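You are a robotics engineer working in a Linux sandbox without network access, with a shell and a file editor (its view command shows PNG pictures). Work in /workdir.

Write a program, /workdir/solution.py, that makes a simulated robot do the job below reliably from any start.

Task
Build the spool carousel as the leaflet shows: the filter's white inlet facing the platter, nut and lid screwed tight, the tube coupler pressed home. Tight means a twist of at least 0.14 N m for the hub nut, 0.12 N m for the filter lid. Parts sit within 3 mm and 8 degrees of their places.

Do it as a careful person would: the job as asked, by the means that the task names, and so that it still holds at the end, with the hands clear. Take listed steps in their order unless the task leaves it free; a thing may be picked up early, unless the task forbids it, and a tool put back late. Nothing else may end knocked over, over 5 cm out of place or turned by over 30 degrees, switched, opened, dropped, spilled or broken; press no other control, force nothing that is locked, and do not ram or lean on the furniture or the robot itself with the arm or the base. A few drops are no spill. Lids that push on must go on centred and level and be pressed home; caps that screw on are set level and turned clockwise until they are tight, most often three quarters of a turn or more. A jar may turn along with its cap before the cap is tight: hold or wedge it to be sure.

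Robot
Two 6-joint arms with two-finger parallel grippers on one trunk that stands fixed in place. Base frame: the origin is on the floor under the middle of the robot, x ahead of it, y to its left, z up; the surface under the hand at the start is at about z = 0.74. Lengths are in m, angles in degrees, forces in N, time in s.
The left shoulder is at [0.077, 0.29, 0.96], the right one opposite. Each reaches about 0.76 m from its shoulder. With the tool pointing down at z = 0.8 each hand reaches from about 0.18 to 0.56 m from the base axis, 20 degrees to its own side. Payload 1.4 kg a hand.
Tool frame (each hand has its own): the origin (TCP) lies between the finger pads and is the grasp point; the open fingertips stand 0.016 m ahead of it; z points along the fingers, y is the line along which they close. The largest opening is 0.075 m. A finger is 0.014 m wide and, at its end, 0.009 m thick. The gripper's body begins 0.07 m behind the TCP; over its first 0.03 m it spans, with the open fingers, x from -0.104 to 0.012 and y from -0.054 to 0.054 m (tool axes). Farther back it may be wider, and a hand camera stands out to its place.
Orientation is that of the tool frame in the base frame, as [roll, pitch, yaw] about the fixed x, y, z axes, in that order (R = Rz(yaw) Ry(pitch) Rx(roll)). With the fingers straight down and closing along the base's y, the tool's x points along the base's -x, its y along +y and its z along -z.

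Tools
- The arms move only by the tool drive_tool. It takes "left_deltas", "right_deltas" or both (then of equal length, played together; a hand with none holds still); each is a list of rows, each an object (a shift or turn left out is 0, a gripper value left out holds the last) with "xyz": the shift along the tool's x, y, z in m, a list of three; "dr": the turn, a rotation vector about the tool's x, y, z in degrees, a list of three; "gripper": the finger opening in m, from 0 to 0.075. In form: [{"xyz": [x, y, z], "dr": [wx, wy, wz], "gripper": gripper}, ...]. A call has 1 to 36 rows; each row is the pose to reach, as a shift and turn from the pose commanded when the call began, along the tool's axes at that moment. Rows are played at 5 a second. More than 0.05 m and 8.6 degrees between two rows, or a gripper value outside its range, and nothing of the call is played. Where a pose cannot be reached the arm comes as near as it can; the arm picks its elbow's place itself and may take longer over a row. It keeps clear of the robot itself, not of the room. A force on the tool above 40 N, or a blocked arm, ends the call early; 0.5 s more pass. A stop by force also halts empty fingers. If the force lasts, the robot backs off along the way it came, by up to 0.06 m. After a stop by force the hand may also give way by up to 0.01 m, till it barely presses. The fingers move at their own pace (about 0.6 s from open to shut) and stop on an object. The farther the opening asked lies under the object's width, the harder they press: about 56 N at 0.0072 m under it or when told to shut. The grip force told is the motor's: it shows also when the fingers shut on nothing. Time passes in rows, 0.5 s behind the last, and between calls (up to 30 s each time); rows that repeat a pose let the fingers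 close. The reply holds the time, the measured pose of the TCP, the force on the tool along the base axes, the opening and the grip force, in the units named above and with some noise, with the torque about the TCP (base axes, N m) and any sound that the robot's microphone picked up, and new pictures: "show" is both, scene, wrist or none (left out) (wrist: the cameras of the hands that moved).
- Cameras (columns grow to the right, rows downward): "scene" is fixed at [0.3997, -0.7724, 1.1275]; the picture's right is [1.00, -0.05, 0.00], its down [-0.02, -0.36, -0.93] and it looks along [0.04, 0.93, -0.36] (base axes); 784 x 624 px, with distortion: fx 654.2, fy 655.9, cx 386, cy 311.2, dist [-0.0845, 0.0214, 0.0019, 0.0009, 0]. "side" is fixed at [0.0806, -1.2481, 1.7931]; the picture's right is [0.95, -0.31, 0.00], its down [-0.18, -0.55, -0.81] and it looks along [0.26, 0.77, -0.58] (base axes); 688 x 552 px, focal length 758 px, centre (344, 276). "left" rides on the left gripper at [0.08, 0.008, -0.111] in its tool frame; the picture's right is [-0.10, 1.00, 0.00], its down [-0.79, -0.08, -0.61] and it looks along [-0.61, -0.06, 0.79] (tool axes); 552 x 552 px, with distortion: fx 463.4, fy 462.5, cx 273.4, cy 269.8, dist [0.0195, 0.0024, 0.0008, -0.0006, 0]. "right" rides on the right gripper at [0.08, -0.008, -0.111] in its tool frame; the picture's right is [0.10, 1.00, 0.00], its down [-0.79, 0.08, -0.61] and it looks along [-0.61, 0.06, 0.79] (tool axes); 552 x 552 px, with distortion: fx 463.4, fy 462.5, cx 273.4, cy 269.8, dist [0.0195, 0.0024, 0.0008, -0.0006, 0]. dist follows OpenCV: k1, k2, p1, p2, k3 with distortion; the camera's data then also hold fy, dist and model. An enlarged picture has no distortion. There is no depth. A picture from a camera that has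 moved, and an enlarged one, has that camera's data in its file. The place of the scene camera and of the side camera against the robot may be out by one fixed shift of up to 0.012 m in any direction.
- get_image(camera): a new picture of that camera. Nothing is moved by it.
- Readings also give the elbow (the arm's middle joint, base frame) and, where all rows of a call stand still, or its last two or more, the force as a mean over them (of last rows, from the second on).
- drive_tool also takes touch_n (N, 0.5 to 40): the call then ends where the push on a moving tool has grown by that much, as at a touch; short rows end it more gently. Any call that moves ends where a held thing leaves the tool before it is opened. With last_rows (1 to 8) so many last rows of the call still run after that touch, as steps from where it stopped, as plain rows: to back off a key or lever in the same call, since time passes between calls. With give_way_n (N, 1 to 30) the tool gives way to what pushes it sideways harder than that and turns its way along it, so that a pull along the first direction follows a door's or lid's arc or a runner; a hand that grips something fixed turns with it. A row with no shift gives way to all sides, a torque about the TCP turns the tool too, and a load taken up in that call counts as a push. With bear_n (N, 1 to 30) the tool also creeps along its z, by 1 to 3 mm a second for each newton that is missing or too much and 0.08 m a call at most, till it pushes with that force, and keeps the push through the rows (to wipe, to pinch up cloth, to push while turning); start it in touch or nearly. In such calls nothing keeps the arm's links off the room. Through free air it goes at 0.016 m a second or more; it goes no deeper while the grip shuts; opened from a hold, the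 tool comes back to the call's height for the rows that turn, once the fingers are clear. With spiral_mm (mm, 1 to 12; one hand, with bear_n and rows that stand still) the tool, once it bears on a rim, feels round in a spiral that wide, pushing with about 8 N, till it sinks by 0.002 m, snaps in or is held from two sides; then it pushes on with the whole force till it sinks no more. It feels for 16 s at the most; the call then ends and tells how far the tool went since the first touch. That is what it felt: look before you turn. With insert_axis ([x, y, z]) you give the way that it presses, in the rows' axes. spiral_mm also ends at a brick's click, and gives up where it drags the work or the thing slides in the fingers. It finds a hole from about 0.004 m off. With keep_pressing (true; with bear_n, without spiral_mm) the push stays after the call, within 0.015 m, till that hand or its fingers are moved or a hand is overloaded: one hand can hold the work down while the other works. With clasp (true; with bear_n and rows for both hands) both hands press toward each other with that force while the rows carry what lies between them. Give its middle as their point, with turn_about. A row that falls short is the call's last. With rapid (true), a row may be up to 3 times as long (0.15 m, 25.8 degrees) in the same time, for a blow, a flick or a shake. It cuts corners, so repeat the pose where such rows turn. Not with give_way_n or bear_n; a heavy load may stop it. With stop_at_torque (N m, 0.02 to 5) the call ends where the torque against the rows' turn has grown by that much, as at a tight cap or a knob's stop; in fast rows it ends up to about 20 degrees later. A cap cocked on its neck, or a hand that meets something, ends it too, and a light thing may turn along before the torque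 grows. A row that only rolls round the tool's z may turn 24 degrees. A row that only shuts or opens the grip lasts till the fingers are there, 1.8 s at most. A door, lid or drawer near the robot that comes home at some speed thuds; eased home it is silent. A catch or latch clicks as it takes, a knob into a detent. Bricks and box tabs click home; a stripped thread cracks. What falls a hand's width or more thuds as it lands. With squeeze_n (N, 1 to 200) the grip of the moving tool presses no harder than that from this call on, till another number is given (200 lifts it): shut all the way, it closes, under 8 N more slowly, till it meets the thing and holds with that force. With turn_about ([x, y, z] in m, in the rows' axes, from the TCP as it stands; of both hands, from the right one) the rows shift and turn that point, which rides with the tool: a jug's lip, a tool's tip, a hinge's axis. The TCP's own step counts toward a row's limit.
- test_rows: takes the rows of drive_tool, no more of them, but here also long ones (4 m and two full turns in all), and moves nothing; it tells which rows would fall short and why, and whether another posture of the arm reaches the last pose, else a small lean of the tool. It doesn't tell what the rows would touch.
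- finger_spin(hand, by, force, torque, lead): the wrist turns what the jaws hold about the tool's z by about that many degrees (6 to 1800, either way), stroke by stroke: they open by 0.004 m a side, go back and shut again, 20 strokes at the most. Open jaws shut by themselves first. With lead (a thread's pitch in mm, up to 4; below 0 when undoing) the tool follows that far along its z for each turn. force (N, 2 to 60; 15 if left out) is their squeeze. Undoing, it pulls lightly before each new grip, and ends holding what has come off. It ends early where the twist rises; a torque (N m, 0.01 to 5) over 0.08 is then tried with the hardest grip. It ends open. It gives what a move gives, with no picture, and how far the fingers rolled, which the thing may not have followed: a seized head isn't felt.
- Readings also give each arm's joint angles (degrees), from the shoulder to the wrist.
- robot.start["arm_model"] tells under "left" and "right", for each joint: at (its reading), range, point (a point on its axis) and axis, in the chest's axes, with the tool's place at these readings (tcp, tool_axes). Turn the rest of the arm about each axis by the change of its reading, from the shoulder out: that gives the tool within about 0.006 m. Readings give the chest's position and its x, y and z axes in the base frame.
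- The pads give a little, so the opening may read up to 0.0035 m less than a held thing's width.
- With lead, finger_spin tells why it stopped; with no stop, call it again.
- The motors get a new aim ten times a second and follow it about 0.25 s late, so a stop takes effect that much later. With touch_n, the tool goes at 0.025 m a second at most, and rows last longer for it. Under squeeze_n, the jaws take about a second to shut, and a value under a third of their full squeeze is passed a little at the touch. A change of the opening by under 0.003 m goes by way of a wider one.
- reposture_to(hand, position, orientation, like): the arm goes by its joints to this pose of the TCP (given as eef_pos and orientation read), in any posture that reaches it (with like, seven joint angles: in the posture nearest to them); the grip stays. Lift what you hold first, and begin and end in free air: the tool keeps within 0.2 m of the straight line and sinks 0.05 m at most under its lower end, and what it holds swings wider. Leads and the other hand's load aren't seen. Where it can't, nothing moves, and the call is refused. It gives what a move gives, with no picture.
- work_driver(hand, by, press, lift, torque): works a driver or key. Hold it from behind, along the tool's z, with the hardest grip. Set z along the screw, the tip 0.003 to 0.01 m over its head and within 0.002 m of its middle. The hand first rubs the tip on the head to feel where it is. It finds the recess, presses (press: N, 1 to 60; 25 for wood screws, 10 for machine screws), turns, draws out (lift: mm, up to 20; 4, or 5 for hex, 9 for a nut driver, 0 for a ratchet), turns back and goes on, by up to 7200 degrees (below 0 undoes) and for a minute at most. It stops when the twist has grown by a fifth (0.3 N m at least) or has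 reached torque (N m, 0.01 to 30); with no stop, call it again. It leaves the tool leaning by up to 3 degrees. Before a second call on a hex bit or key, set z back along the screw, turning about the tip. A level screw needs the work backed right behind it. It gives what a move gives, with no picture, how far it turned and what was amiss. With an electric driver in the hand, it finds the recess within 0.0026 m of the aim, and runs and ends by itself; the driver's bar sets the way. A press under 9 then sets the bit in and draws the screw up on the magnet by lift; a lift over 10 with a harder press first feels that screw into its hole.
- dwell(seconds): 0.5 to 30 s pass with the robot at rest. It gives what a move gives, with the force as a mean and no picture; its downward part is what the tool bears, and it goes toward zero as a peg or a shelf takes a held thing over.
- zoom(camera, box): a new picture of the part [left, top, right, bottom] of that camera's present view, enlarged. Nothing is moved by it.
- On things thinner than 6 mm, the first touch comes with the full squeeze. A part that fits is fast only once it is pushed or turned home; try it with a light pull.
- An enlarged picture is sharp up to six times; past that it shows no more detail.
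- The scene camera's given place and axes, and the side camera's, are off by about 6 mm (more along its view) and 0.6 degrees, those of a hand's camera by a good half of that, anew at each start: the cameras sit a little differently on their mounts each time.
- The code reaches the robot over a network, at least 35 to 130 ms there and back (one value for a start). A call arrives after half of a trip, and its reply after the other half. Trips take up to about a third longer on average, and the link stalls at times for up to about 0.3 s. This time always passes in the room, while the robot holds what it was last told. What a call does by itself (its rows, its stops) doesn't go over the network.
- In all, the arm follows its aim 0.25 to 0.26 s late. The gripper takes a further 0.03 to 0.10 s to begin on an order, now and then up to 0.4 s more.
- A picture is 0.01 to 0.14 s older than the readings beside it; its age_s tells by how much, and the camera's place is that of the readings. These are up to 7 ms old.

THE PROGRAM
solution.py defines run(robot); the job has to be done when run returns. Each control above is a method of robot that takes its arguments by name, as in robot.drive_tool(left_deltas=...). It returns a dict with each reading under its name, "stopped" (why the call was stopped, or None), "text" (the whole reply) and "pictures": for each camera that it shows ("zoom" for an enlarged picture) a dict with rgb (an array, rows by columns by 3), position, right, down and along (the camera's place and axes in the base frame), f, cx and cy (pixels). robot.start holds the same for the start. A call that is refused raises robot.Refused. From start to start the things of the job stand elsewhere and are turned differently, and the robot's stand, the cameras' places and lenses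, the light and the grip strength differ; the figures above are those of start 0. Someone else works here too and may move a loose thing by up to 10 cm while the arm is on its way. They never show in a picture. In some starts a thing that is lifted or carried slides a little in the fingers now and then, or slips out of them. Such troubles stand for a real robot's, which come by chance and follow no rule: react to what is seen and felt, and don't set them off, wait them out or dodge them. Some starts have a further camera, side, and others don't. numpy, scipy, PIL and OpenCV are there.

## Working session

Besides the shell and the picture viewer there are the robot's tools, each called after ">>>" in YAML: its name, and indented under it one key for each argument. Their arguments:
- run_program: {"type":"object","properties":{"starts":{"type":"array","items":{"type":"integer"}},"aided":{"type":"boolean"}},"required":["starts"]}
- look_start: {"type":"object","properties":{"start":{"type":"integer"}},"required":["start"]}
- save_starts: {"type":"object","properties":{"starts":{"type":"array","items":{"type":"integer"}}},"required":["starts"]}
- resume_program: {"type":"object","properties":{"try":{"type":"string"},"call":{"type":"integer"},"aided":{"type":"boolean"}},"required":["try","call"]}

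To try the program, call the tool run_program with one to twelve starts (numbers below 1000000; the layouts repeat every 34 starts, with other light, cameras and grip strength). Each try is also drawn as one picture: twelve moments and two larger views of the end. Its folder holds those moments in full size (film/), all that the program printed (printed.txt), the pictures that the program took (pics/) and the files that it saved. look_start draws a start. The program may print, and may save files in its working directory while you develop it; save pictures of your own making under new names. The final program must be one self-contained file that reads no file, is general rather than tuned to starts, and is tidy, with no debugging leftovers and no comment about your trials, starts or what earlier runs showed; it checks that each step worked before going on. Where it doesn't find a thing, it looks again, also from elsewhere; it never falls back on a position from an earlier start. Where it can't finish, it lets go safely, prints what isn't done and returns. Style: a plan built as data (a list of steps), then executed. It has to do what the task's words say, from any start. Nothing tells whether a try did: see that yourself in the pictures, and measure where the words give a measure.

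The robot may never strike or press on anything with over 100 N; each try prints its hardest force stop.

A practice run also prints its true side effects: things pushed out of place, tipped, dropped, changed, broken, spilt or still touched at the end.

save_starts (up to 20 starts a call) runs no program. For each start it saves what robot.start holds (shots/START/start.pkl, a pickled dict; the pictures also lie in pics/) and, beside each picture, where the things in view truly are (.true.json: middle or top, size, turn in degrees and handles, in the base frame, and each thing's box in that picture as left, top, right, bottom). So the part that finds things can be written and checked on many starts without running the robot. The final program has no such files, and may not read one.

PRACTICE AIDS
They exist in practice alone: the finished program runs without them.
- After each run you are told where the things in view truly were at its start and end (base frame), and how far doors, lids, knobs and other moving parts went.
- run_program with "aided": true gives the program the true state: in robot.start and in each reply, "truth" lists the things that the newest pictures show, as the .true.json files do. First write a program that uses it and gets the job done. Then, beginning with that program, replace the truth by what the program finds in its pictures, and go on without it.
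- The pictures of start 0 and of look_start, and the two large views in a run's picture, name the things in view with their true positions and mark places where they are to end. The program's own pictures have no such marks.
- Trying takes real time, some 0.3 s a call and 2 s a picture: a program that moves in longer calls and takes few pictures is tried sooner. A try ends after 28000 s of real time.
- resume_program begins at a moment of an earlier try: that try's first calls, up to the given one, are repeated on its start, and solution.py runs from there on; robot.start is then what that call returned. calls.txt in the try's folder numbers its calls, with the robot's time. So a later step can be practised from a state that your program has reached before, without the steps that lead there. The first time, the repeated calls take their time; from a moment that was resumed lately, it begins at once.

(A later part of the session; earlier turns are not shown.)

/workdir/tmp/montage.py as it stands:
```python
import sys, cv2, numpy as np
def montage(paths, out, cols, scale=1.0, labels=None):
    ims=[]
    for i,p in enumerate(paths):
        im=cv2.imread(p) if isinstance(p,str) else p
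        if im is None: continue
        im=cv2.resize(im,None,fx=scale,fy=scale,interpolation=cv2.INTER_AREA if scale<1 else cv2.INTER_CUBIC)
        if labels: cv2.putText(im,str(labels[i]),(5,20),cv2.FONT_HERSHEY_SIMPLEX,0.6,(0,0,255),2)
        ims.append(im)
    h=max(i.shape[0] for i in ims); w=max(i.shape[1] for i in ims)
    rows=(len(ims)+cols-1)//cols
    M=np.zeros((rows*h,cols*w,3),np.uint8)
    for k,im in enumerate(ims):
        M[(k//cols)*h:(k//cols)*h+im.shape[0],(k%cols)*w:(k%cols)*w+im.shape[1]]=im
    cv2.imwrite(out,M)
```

View /workdir/tmp/m0.png

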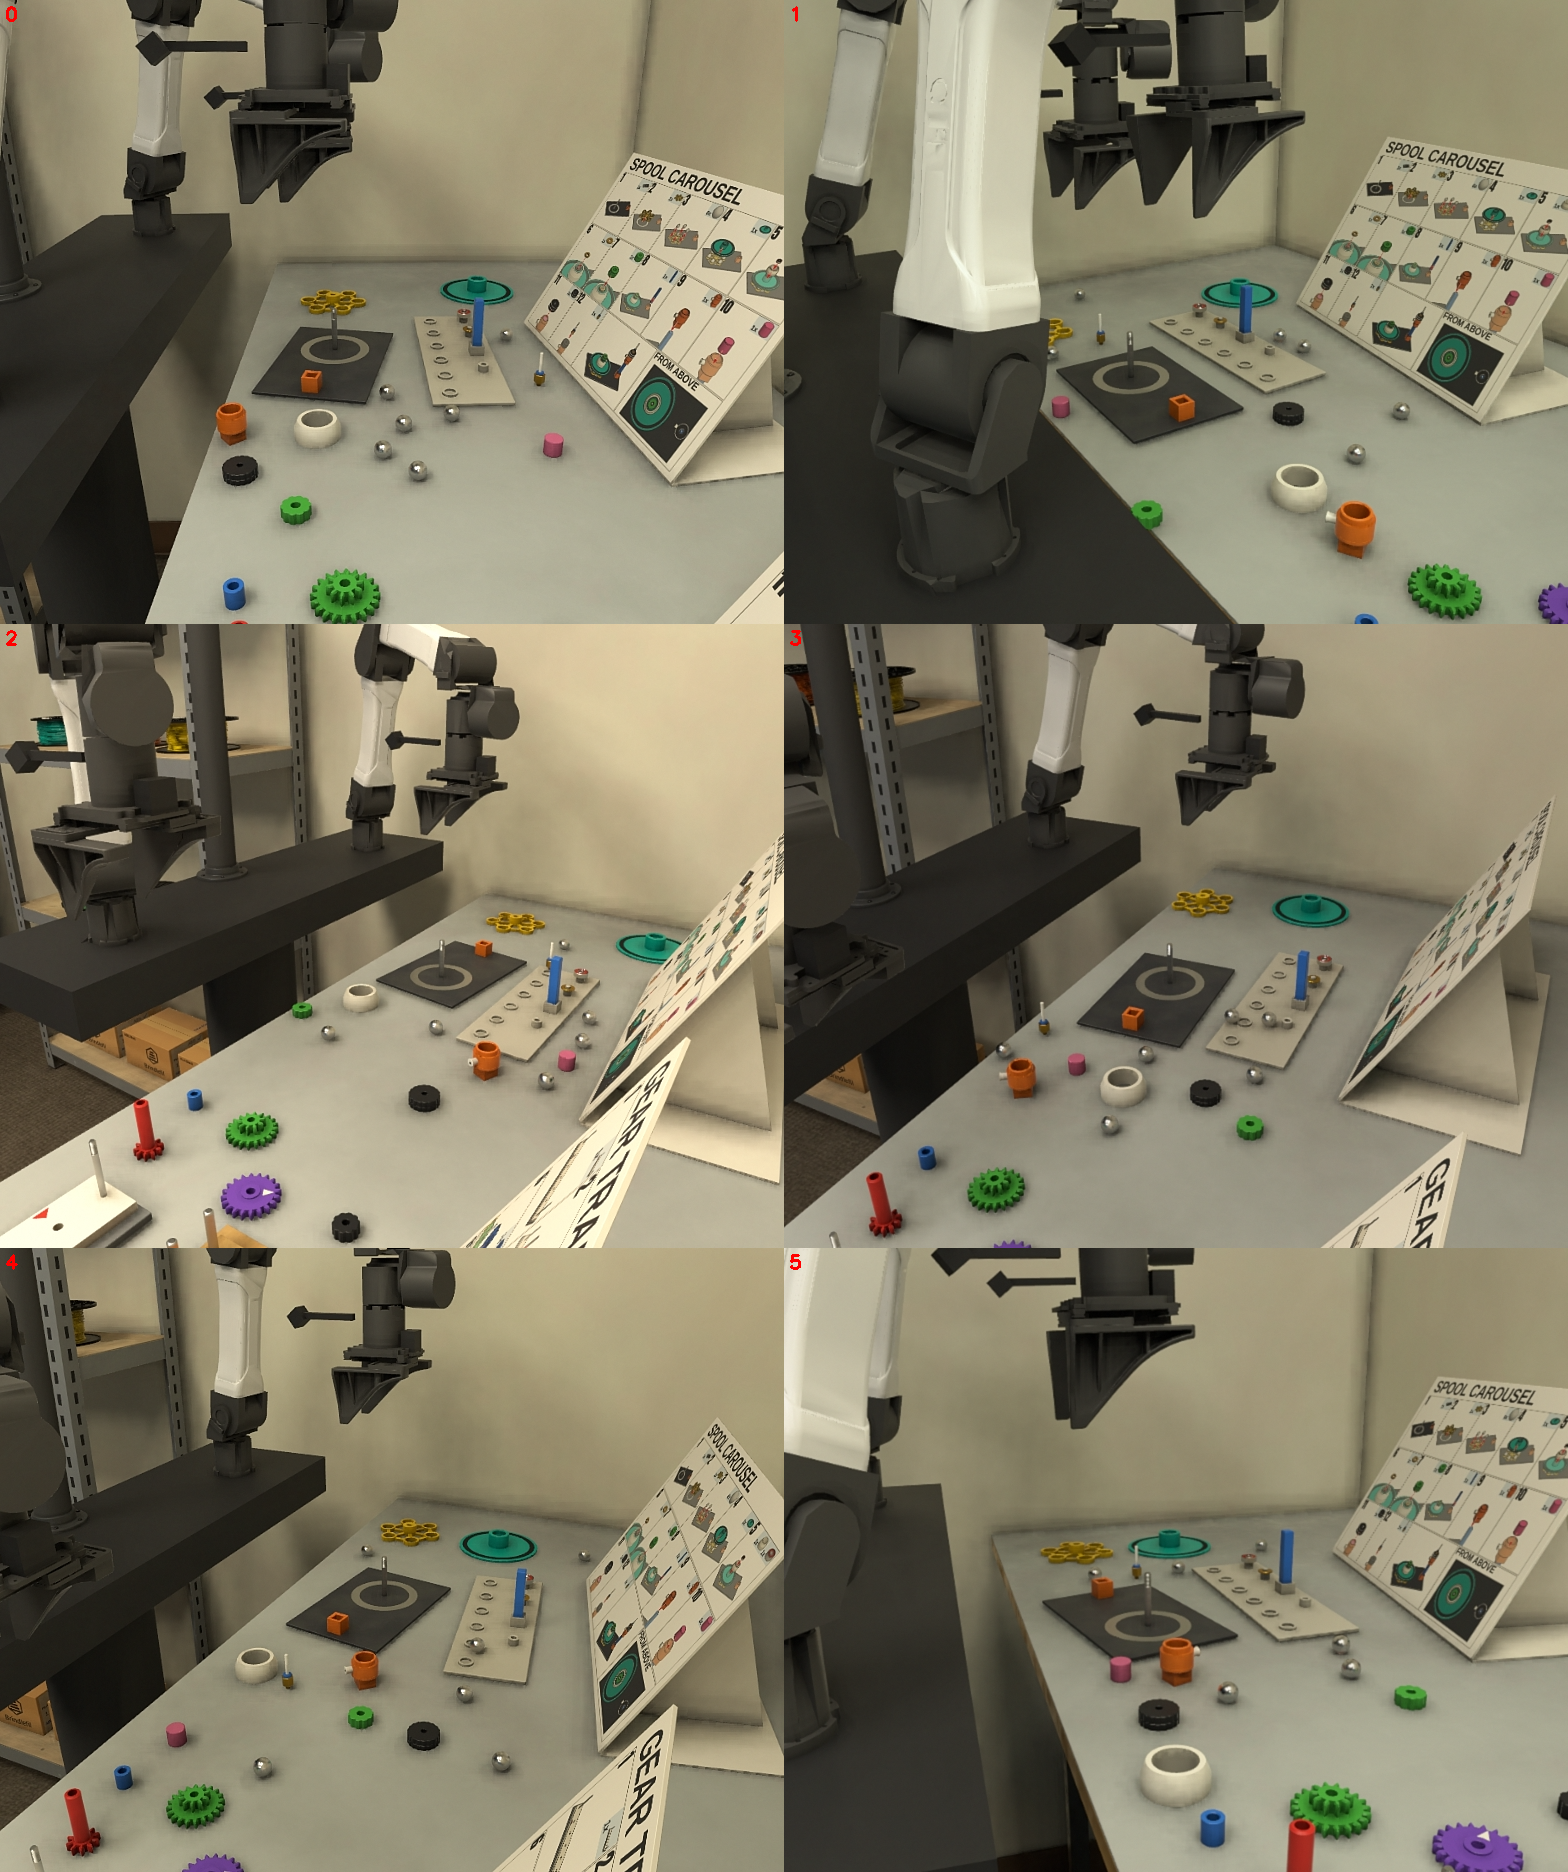

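```bash
cd /workdir; python3 - <<'E'
import json,glob,collections
allt={}
for i in range(34):
    T={}
    for f in glob.glob(f'shots/{i}/pics/*.true.json'):
        for t in json.load(open(f))['things']:
            T[(t['name'],tuple(t['centre']))]=t
    allt[i]=T
names=collections.defaultdict(list)
for i,T in allt.items():
    for (n,c),t in T.items(): names[n].append((i,t))
import numpy as np
for n,l in names.items():
    C=np.array([t['centre'] for i,t in l])
    print(n,len(l),l[0][1]['size'],l[0][1]['foot_top_z'],C.min(0),C.max(0),sorted(set(t['tilt'] for i,t in l)), [k for k in l[0][1] if k not in('name','centre','size','yaw','tilt','foot_top_z','box')])
for n in ['carousel base','ball cage','spool platter','ball bearing','filter post']:
    print(n,[(i,t['centre'][:2],t['yaw']) for i,t in names[n]])
E
cat > solution.py <<'E'
import numpy as np
def run(robot):
    for k,v in robot.start.items():
        if k not in ('pictures','text','arm_model'): print(k,v)
    print([a for a in dir(robot) if not a.startswith('_')])
    r=robot.zoom(camera='scene', box=[520,140,784,490])
    print({k:(v if k!='pictures' else {c:{a:(b if a!='rgb' else b.shape) for a,b in p.items()} for c,p in v.items()}) for k,v in r.items()})
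    for box in ([200,270,400,430],[400,260,560,420],[200,390,360,540],[520,340,580,400]):
        robot.zoom(camera='scene', box=box)
    rows=[{"xyz":[0,0,0],"dr":[0,6*k,0]} for k in range(1,5)]
    print(robot.test_rows(right_deltas=rows))
    r=robot.drive_tool(right_deltas=rows,show='both')
    print(r['text'])
E
```

```text
carousel base 34 [0.212, 0.144, 0.067] [0.74, 0.807] [ 0.245 -0.04   0.773] [0.43  0.154 0.773] [0] []
ball cage 34 [0.111, 0.1, 0.018] [0.74, 0.757] [0.257 0.197 0.749] [0.416 0.443 0.749] [0] []
steel ball 203 [0.019, 0.019, 0.019] [0.736, 0.763] [ 0.207 -0.297  0.749] [0.676 0.48  0.755] [0, 16, 21, 26, 49, 51, 85] []
spool platter 34 [0.13, 0.13, 0.026] [0.74, 0.766] [0.414 0.262 0.753] [0.678 0.466 0.753] [0] []
ball bearing 34 [0.022, 0.022, 0.007] [0.756, 0.763] [0.466 0.068 0.759] [0.619 0.28  0.759] [0] []
hub adapter 34 [0.051, 0.051, 0.022] [0.74, 0.762] [ 0.234 -0.288  0.751] [ 0.581 -0.059  0.751] [0] []
brass washer 34 [0.02, 0.02, 0.002] [0.756, 0.758] [0.466 0.014 0.757] [0.623 0.226 0.757] [0] []
filter post 34 [0.012, 0.012, 0.08] [0.746, 0.826] [ 0.466 -0.046  0.786] [0.627 0.167 0.786] [0] []
filter housing 34 [0.04, 0.032, 0.038] [0.74, 0.778] [ 0.198 -0.387  0.759] [ 0.62  -0.018  0.759] [0] []
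felt wiper 34 [0.02, 0.02, 0.019] [0.74, 0.759] [ 0.255 -0.302  0.749] [0.665 0.26  0.755] [0, 20, 90] []
hub nut 34 [0.028, 0.028, 0.012] [0.74, 0.752] [ 0.228 -0.39   0.746] [0.6   0.147 0.746] [0] []
filter lid 1 [0.035, 0.035, 0.013] [0.74, 0.753] [ 0.393 -0.198  0.747] [ 0.393 -0.198  0.747] [0] []
carousel base [(0, [0.362, 0.027], -102.0), (1, [0.365, 0.031], -90.0), (2, [0.377, 0.077], 82.0), (3, [0.368, 0.1], -87.0), (4, [0.38, 0.143], -98.0), (5, [0.362, 0.113], 102.0), (6, [0.302, 0.104], -87.0), (7, [0.311, 0.026], -83.0), (8, [0.357, 0.153], -110.0), (9, [0.327, -0.017], -91.0), (10, [0.315, 0.081], -90.0), (11, [0.306, -0.024], -177.0), (12, [0.288, 0.008], -89.0), (13, [0.364, 0.084], 83.0), (14, [0.341, 0.077], -93.0), (15, [0.421, 0.088], -91.0), (16, [0.291, 0.091], 99.0), (17, [0.358, -0.04], -93.0), (18, [0.401, 0.084], -92.0), (19, [0.36, 0.018], 76.0), (20, [0.43, 0.095], -91.0), (21, [0.342, 0.011], -94.0), (22, [0.424, 0.086], -92.0), (23, [0.401, 0.129], -90.0), (24, [0.314, 0.064], -90.0), (25, [0.315, 0.131], -90.0), (26, [0.302, 0.074], 100.0), (27, [0.245, -0.03], -87.0), (28, [0.37, -0.009], -87.0), (29, [0.373, 0.154], -77.0), (30, [0.365, 0.131], -90.0), (31, [0.302, 0.019], -92.0), (32, [0.309, 0.117], -176.0), (33, [0.389, 0.129], -88.0)]
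ball cage [(0, [0.361, 0.257], 53.0), (1, [0.318, 0.277], -93.0), (2, [0.372, 0.34], -39.0), (3, [0.292, 0.416], -137.0), (4, [0.329, 0.423], 175.0), (5, [0.354, 0.417], -83.0), (6, [0.278, 0.32], 50.0), (7, [0.297, 0.376], -113.0), (8, [0.32, 0.443], 171.0), (9, [0.284, 0.216], -96.0), (10, [0.297, 0.373], 137.0), (11, [0.295, 0.269], -153.0), (12, [0.315, 0.263], -106.0), (13, [0.337, 0.404], 60.0), (14, [0.372, 0.423], -88.0), (15, [0.372, 0.402], 96.0), (16, [0.284, 0.399], 141.0), (17, [0.416, 0.302], -23.0), (18, [0.365, 0.353], -35.0), (19, [0.39, 0.215], 174.0), (20, [0.389, 0.293], -143.0), (21, [0.32, 0.256], 5.0), (22, [0.415, 0.304], 40.0), (23, [0.388, 0.344], -17.0), (24, [0.269, 0.291], 2.0), (25, [0.259, 0.38], -113.0), (26, [0.267, 0.338], -104.0), (27, [0.257, 0.23], 158.0), (28, [0.367, 0.197], -94.0), (29, [0.34, 0.371], 33.0), (30, [0.361, 0.415], 98.0), (31, [0.272, 0.304], 85.0), (32, [0.28, 0.31], 85.0), (33, [0.363, 0.374], 100.0)]
spool platter [(0, [0.613, 0.307], 22.0), (1, [0.678, 0.262], -11.0), (2, [0.627, 0.353], -115.0), (3, [0.47, 0.466], -9.0), (4, [0.487, 0.426], -86.0), (5, [0.5, 0.414], -86.0), (6, [0.442, 0.347], -95.0), (7, [0.486, 0.322], 48.0), (8, [0.572, 0.446], -66.0), (9, [0.469, 0.276], -79.0), (10, [0.462, 0.341], -90.0), (11, [0.502, 0.306], -154.0), (12, [0.495, 0.331], -90.0), (13, [0.496, 0.395], -4.0), (14, [0.538, 0.385], -7.0), (15, [0.541, 0.407], 141.0), (16, [0.516, 0.324], -171.0), (17, [0.578, 0.269], -2.0), (18, [0.543, 0.392], 68.0), (19, [0.51, 0.384], 82.0), (20, [0.57, 0.366], 55.0), (21, [0.556, 0.369], -64.0), (22, [0.605, 0.385], 82.0), (23, [0.619, 0.447], -23.0), (24, [0.414, 0.321], 7.0), (25, [0.436, 0.415], -100.0), (26, [0.494, 0.407], 70.0), (27, [0.416, 0.285], 1.0), (28, [0.528, 0.306], 144.0),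 (29, [0.506, 0.466], 3.0), (30, [0.543, 0.432], -44.0), (31, [0.51, 0.309], -150.0), (32, [0.444, 0.399], 132.0), (33, [0.524, 0.422], 176.0)]
ball bearing [(0, [0.566, 0.155], -90.0), (1, [0.556, 0.2], -90.0), (2, [0.561, 0.141], -92.0), (3, [0.55, 0.264], -90.0), (4, [0.567, 0.28], -82.0), (5, [0.566, 0.255], -90.0), (6, [0.505, 0.201], -92.0), (7, [0.516, 0.155], -90.0), (8, [0.581, 0.249], -89.0), (9, [0.516, 0.105], -90.0), (10, [0.516, 0.205], -90.0), (11, [0.564, 0.123], -92.0), (12, [0.524, 0.104], -89.0), (13, [0.566, 0.205], -90.0), (14, [0.566, 0.205], -90.0), (15, [0.599, 0.189], -91.0), (16, [0.516, 0.205], -90.0), (17, [0.566, 0.105], -90.0), (18, [0.619, 0.211], -86.0), (19, [0.566, 0.155], -90.0), (20, [0.616, 0.217], -86.0), (21, [0.609, 0.068], -95.0), (22, [0.602, 0.186], -87.0), (23, [0.616, 0.255], -90.0), (24, [0.512, 0.18], -89.0), (25, [0.516, 0.255], -90.0), (26, [0.516, 0.205], -90.0), (27, [0.466, 0.105], -90.0), (28, [0.566, 0.155], -90.0), (29, [0.591, 0.264], -94.0), (30, [0.566, 0.255], -90.0), (31, [0.52, 0.138], -86.0), (32, [0.516, 0.205], -90.0), (33, [0.591, 0.269], -90.0)]
filter post [(0, [0.566, 0.04], -90.0), (1, [0.557, 0.085], -90.0), (2, [0.558, 0.026], -92.0), (3, [0.55, 0.149], -90.0), (4, [0.584, 0.167], -82.0), (5, [0.566, 0.14], -90.0), (6, [0.501, 0.086], -92.0), (7, [0.516, 0.04], -90.0), (8, [0.583, 0.134], -89.0), (9, [0.516, -0.01], -90.0), (10, [0.516, 0.09], -90.0), (11, [0.561, 0.008], -92.0), (12, [0.526, -0.011], -89.0), (13, [0.566, 0.09], -90.0), (14, [0.566, 0.09], -90.0), (15, [0.596, 0.074], -91.0), (16, [0.516, 0.09], -90.0), (17, [0.566, -0.01], -90.0), (18, [0.627, 0.096], -86.0), (19, [0.566, 0.04], -90.0), (20, [0.624, 0.102], -86.0), (21, [0.6, -0.046], -95.0), (22, [0.607, 0.071], -87.0), (23, [0.616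, 0.14], -90.0), (24, [0.513, 0.065], -89.0), (25, [0.516, 0.14], -90.0), (26, [0.516, 0.09], -90.0), (27, [0.466, -0.01], -90.0), (28, [0.566, 0.04], -90.0), (29, [0.582, 0.15], -94.0), (30, [0.566, 0.14], -90.0), (31, [0.528, 0.023], -86.0), (32, [0.516, 0.09], -90.0), (33, [0.592, 0.154], -90.0)]
```

>>> run_program:
  starts: [0]
  aided: true

```text
start 0: the program ran to its end; ended at 2 s after 7 calls; force stops 0; side effects: none; picture: runs/003_start0/film.png
truly, at the start (base frame, m): carousel base middle [0.362, 0.027, 0.773], turned -102.0 degrees; ball cage middle [0.361, 0.257, 0.749], turned 53.0 degrees; steel ball middle [0.437, -0.074, 0.749], turned 51.0 degrees; steel ball middle [0.62, 0.096, 0.749], turned 14.0 degrees; steel ball middle [0.427, -0.2, 0.749], turned 163.0 degrees; steel ball middle [0.508, -0.128, 0.749], turned 3.0 degrees; steel ball middle [0.46, -0.238, 0.749], turned 173.0 degrees; steel ball middle [0.452, -0.148, 0.749], turned 20.0 degrees; spool platter middle [0.613, 0.307, 0.753], turned 22.0 degrees; ball bearing middle [0.566, 0.155, 0.759], turned -90.0 degrees; hub adapter middle [0.357, -0.157, 0.751], turned -115.0 degrees; brass washer middle [0.566, 0.1, 0.757], turned -90.0 degrees; filter post middle [0.566, 0.04, 0.786], turned -90.0 degrees; filter housing middle [0.262, -0.157, 0.759], turned -51.0 degrees; felt wiper middle [0.607, -0.2, 0.749], turned -146.0 degrees; hub nut middle [0.344, -0.291, 0.746], turned -155.0 degrees
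truly, at the end (base frame, m): carousel base middle [0.362, 0.027, 0.773], turned -102.0 degrees; ball cage middle [0.361, 0.257, 0.749], turned 53.0 degrees; steel ball middle [0.437, -0.074, 0.749], turned 51.0 degrees; steel ball middle [0.62, 0.096, 0.749], turned 14.0 degrees; steel ball middle [0.427, -0.2, 0.749], turned 163.0 degrees; steel ball middle [0.508, -0.128, 0.749], turned 3.0 degrees; steel ball middle [0.46, -0.238, 0.749], turned 173.0 degrees; steel ball middle [0.452, -0.148, 0.749], turned 20.0 degrees; spool platter middle [0.613, 0.307, 0.753], turned 22.0 degrees; ball bearing middle [0.566, 0.155, 0.759], turned -90.0 degrees; hub adapter middle [0.357, -0.157, 0.751], turned -115.0 degrees; brass washer middle [0.566, 0.1, 0.757], turned -90.0 degrees; filter post middle [0.566, 0.04, 0.786], turned -90.0 degrees; filter housing middle [0.262, -0.157, 0.759], turned -51.0 degrees; felt wiper middle [0.607, -0.2, 0.749], turned -146.0 degrees; hub nut middle [0.344, -0.291, 0.746], turned -155.0 degrees
me': 'steel ball', 'centre': [0.508, -0.128, 0.749], 'size': [0.019, 0.019, 0.019], 'yaw': 3.0, 'tilt': 0, 'foot_top_z': [0.74, 0.759]}, {'name': 'steel ball', 'centre': [0.46, -0.238, 0.749], 'size': [0.019, 0.019, 0.019], 'yaw': 173.0, 'tilt': 0, 'foot_top_z': [0.74, 0.759]}, {'name': 'steel ball', 'centre': [0.452, -0.148, 0.749], 'size': [0.019, 0.019, 0.019], 'yaw': 20.0, 'tilt': 0, 'foot_top_z': [0.74, 0.759]}, {'name': 'spool platter', 'centre': [0.613, 0.307, 0.753], 'size': [0.13, 0.13, 0.026], 'yaw': 22.0, 'tilt': 0, 'foot_top_z': [0.74, 0.766]}, {'name': 'ball bearing', 'centre': [0.566, 0.155, 0.759], 'size': [0.022, 0.022, 0.007], 'yaw': -90.0, 'tilt': 0, 'foot_top_z': [0.756, 0.763]}, {'name': 'hub adapter', 'centre': [0.357,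 -0.157, 0.751], 'size': [0.051, 0.051, 0.022], 'yaw': -115.0, 'tilt': 0, 'foot_top_z': [0.74, 0.762]}, {'name': 'brass washer', 'centre': [0.566, 0.1, 0.757], 'size': [0.02, 0.02, 0.002], 'yaw': -90.0, 'tilt': 0, 'foot_top_z': [0.756, 0.758]}, {'name': 'filter post', 'centre': [0.566, 0.04, 0.786], 'size': [0.012, 0.012, 0.08], 'yaw': -90.0, 'tilt': 0, 'foot_top_z': [0.746, 0.826]}, {'name': 'filter housing', 'centre': [0.262, -0.157, 0.759], 'size': [0.04, 0.032, 0.038], 'yaw': -51.0, 'tilt': 0, 'foot_top_z': [0.74, 0.778]}, {'name': 'felt wiper', 'centre': [0.607, -0.2, 0.749], 'size': [0.02, 0.02, 0.019], 'yaw': -146.0, 'tilt': 0, 'foot_top_z': [0.74, 0.759]}, {'name': 'hub nut', 'centre': [0.344, -0.291, 0.746], 'size': [0.028, 0.028, 0.012], 'yaw': -155.0, 'tilt': 0, 'foot_top_z': [0.74, 0.752]}], 'pictures': {}}
t: 1.6
left_eef_pos: [0.3022, 0.14, 0.9625]
left_orientation: [-179.5, 0.0, 179.9]
left_wrist_force: [-0.3, -0.2, 0.6]
left_torque: [0.01, -0.04, -0.02]
left_grip_width: 0.0749
left_gripper_force: 0.1
left_joint angles: [29.0, 12.1, 0.0, 95.2, 72.5, 89.5, 28.9]
left_elbow: [0.129, 0.2636, 1.217]
right_eef_pos: [0.3014, -0.1353, 1.0176]
right_orientation: [179.5, -2.2, -179.7]
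right_wrist_force: [-4.4, -0.7, -3.1]
right_torque: [0.02, -0.06, -0.05]
right_grip_width: 0.0751
right_gripper_force: 0.0
right_joint angles: [29.2, 14.8, 0.0, 79.6, 87.2, 88.5, 28.9]
right_elbow: [0.136, -0.2592, 1.2146]
right hand out of reach, approached as far as the arm can: row 1 (row 1: joint 4 at its end (1 is at the shoulder); short by 0.002 m and 3.0 degrees)
right joints allow a turn about the tool's z of: [90.0, -150.0]
chest position: [0.0002, -0.0001, 0.96]
chest axes: [[1.0, 0.0, 0.0], [0.0, 1.0, 0.0], [0.0, 0.0, 1.0]]
```

```bash
cd /workdir; ls -R runs/003_start0; cat runs/003_start0/calls.txt; cut -c1-1200 runs/003_start0/printed.txt | sed -n 15,30p; cat runs/003_start0/pics/001*.json
```

```text
runs/003_start0:
calls.txt
film
film.png
pics
printed.txt
solution.py

runs/003_start0/film:
00_0s.png
01_0s.png
02_0s.png
03_2s.png
04_2s.png
05_2s.png
06_2s.png
07_2s.png
08_2s.png
09_2s.png
10_2s.png
11_2s.png

runs/003_start0/pics:
000_left.json
000_left.png
000_right.json
000_right.png
000_scene.json
000_scene.png
000_side.json
000_side.png
001_zoom.json
001_zoom.png
002_zoom.json
002_zoom.png
003_zoom.json
003_zoom.png
004_zoom.json
004_zoom.png
005_zoom.json
005_zoom.png
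007_right.json
007_right.png
007_scene.json
007_scene.png
1 0.2 s zoom
2 0.3 s zoom
3 0.4 s zoom
4 0.6 s zoom
5 0.7 s zoom
6 0.8 s test_rows
7 1.6 s drive_tool
right_grip_width 0.0751
right_gripper_force 0.1
right_joint angles [29.6, 13.5, 0.0, 80.6, 85.6, 89.5, 29.3]
right_elbow [0.1325, -0.2594, 1.2167]
chest position [0.0002, -0.0001, 0.96]
chest axes [[1.0, 0.0, 0.0], [0.0, 1.0, 0.0], [0.0, 0.0, 1.0]]
truth [{'name': 'carousel base', 'centre': [0.362, 0.027, 0.773], 'size': [0.212, 0.144, 0.067], 'yaw': -102.0, 'tilt': 0, 'foot_top_z': [0.74, 0.807]}, {'name': 'ball cage', 'centre': [0.361, 0.257, 0.749], 'size': [0.111, 0.1, 0.018], 'yaw': 53.0, 'tilt': 0, 'foot_top_z': [0.74, 0.757]}, {'name': 'steel ball', 'centre': [0.437, -0.074, 0.749], 'size': [0.019, 0.019, 0.019], 'yaw': 51.0, 'tilt': 85, 'foot_top_z': [0.736, 0.763]}, {'name': 'steel ball', 'centre': [0.62, 0.096, 0.749], 'size': [0.019, 0.019, 0.019], 'yaw': 14.0, 'tilt': 0, 'foot_top_z': [0.74, 0.759]}, {'name': 'steel ball', 'centre': [0.427, -0.2, 0.749], 'size': [0.019, 0.019, 0.019], 'yaw': 163.0, 'tilt': 0, 'foot_top_z': [0.74, 0.759]}, {'name': 'steel ball', 'centre': [0.508, -0.128, 0.749], 'size': [0.019, 0.019, 0.019], 'yaw': 3.0, 'tilt': 0, 'foot_top_z': [0.74, 0.759]}, {'name': 'steel ball', 'centre': [0.46, -0.238, 0.749], 'size': [0.019, 0.019, 0.019], 'yaw': 173.0, 'tilt': 0, 'foot_top_z': [0.74, 0.759]}, {'name': 'steel ball', 'centre': [0.452, -0.148, 0.749], 'size': [0.019, 0.019, 0.019], 'yaw': 20.0, 'tilt': 0, 'foot_top_z': [0.74, 0.759]}, {'name': 'spool platter', 'centre': [0.613, 0.307, 0.753], 
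['Refused', 'start']
{'stopped': None, 'text': '1.74 times; it has an f, cx and cy of its own', '1.74 times; it has an f, cx and cy of its own': '', 'truth': [{'name': 'carousel base', 'centre': [0.362, 0.027, 0.773], 'size': [0.212, 0.144, 0.067], 'yaw': -102.0, 'tilt': 0, 'foot_top_z': [0.74, 0.807]}, {'name': 'ball cage', 'centre': [0.361, 0.257, 0.749], 'size': [0.111, 0.1, 0.018], 'yaw': 53.0, 'tilt': 0, 'foot_top_z': [0.74, 0.757]}, {'name': 'steel ball', 'centre': [0.437, -0.074, 0.749], 'size': [0.019, 0.019, 0.019], 'yaw': 51.0, 'tilt': 85, 'foot_top_z': [0.736, 0.763]}, {'name': 'steel ball', 'centre': [0.62, 0.096, 0.749], 'size': [0.019, 0.019, 0.019], 'yaw': 14.0, 'tilt': 0, 'foot_top_z': [0.74, 0.759]}, {'name': 'steel ball', 'centre': [0.427, -0.2, 0.749], 'size': [0.019, 0.019, 0.019], 'yaw': 163.0, 'tilt': 0, 'foot_top_z': [0.74, 0.759]}, {'name': 'steel ball', 'centre': [0.508, -0.128, 0.749], 'size': [0.019, 0.019, 0.019], 'yaw': 3.0, 'tilt': 0, 'foot_top_z': [0.74, 0.759]}, {'name': 'steel ball', 'centre': [0.46, -0.238, 0.749], 'size': [0.019, 0.019, 0.019], 'yaw': 173.0, 'tilt': 0, 'foot_top_z': [0.74, 0.759]}, {'name': 'steel ball', 'centre': [0.452, -0.148, 0.749], 'size': [0.01
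{'stopped': None, 'text': 'right hand would fall short: row 1, 2, 3, 4 (row 1: joint 4 at its end (1 is at the shoulder); short by 0.001 m and 3.0 degrees; no clear posture reaches the last pose from here; it does with the tool turned by [19.0, -21.0, -9.0] degrees about the base axes)', 'right hand would fall short': 'row 1, 2, 3, 4 (row 1: joint 4 at its end (1 is at the shoulder); short by 0.001 m and 3.0 degrees; no clear posture reaches the last pose from here; it does with the tool turned by [19.0, -21.0, -9.0] degrees about the base axes)', 'truth': [{'name': 'carousel base', 'centre': [0.362, 0.027, 0.773], 'size': [0.212, 0.144, 0.067], 'yaw': -102.0, 'tilt': 0, 'foot_top_z': [0.74, 0.807]}, {'name': 'ball cage', 'centre': [0.361, 0.257, 0.749], 'size': [0.111, 0.1, 0.018], 'yaw': 53.0, 'tilt': 0, 'foot_top_z': [0.74, 0.757]}, {'name': 'steel ball', 'centre': [0.437, -0.074, 0.749], 'size': [0.019, 0.019, 0.019], 'yaw': 51.0, 'tilt': 85, 'foot_top_z': [0.736, 0.763]}, {'name': 'steel ball', 'centre': [0.62, 0.096, 0.749], 'size': [0.019, 0.019, 0.019], 'yaw': 14.0, 'tilt': 0, 'foot_top_z': [0.74, 0.759]}, {'name': 'steel ball', 'centre': [0.427, -0.2, 0.749], 'size': [0.01
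t: 1.6
left_eef_pos: [0.3022, 0.14, 0.9625]
left_orientation: [-179.5, 0.0, 179.9]
left_wrist_force: [-0.3, -0.2, 0.6]
left_torque: [0.01, -0.04, -0.02]
left_grip_width: 0.0749
{"position": [0.3997, -0.7724, 1.1275], "right": [0.9989, -0.0467, 0.0], "down": [-0.0169, -0.3613, -0.9323], "along": [0.0436, 0.9313, -0.3617], "f": 1140.3, "cx": 50.3, "cy": 309.3, "age_s": 0.114}
```

View /workdir/runs/003_start0/pics/001_zoom.png

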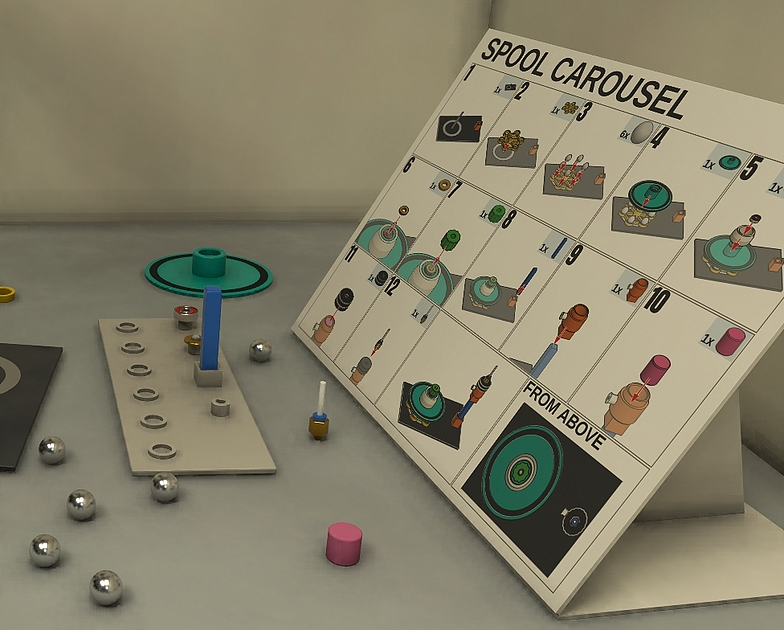

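View /workdir/runs/003_start0/pics/002_zoom.png

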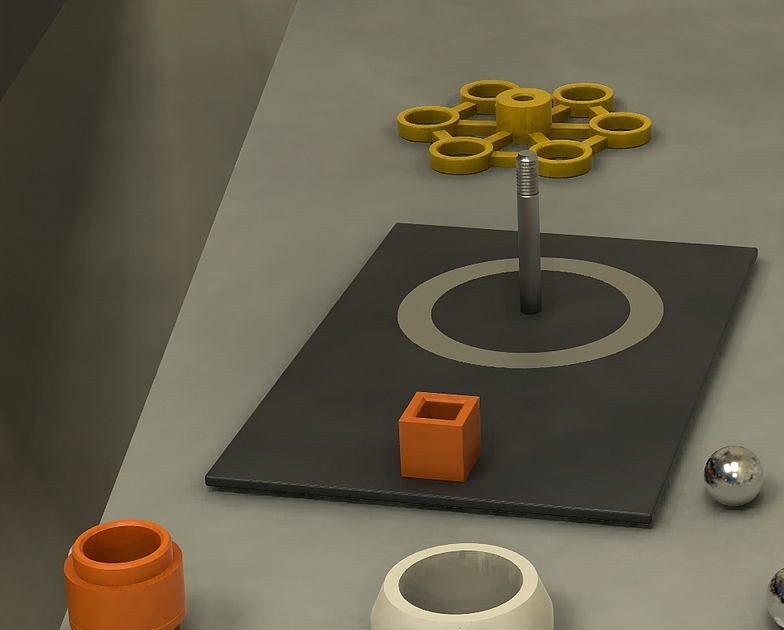

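View /workdir/runs/003_start0/pics/003_zoom.png

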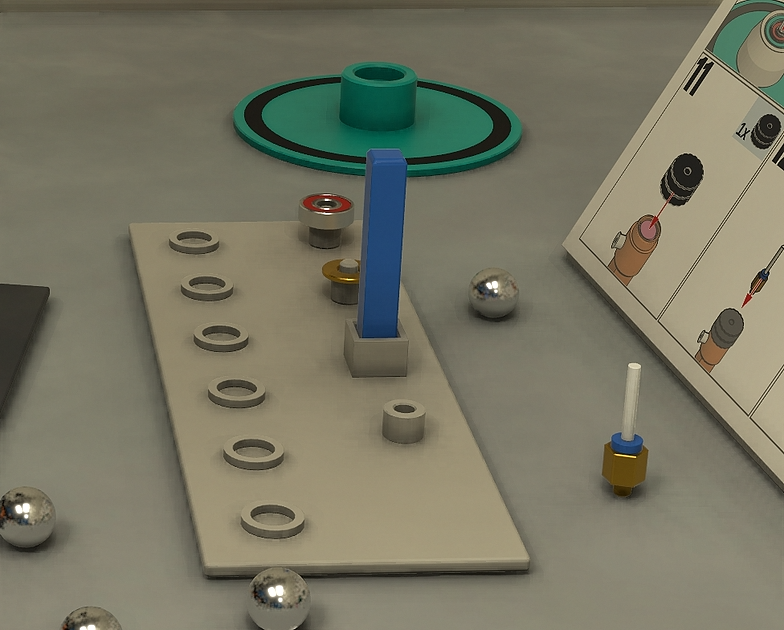

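View /workdir/runs/003_start0/pics/004_zoom.png

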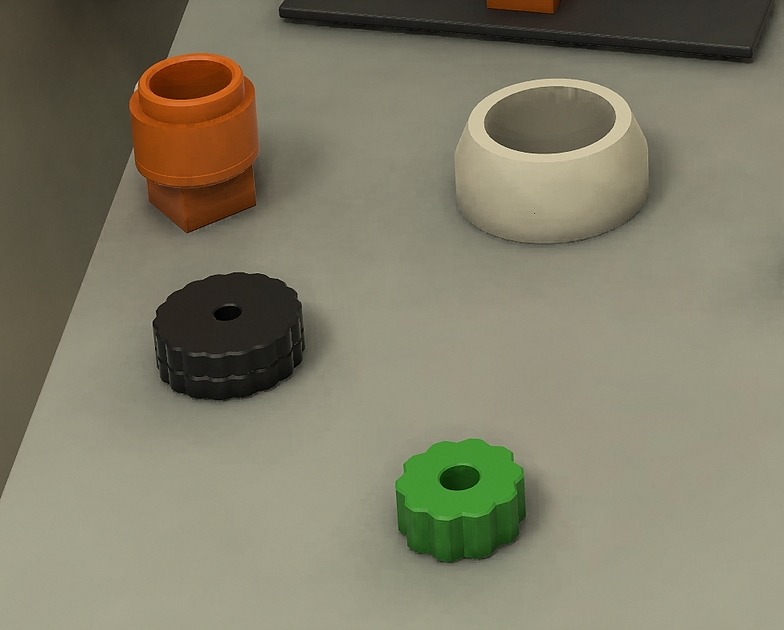

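View /workdir/runs/003_start0/pics/005_zoom.png

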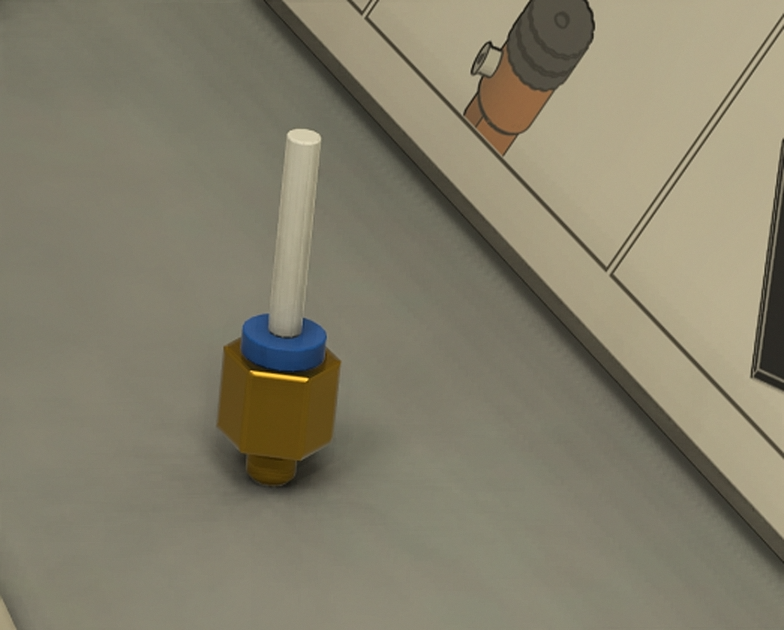

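```bash
cd /workdir/tmp; python3 -c "
from montage import *
for a in (6,12,18,24,30):
  montage([f'../shots/{i}/pics/000_scene.png' for i in range(a,min(34,a+6))],f'm{a}.png',2,1.0,list(range(a,a+6)))
"
```

```text
(no output)
```

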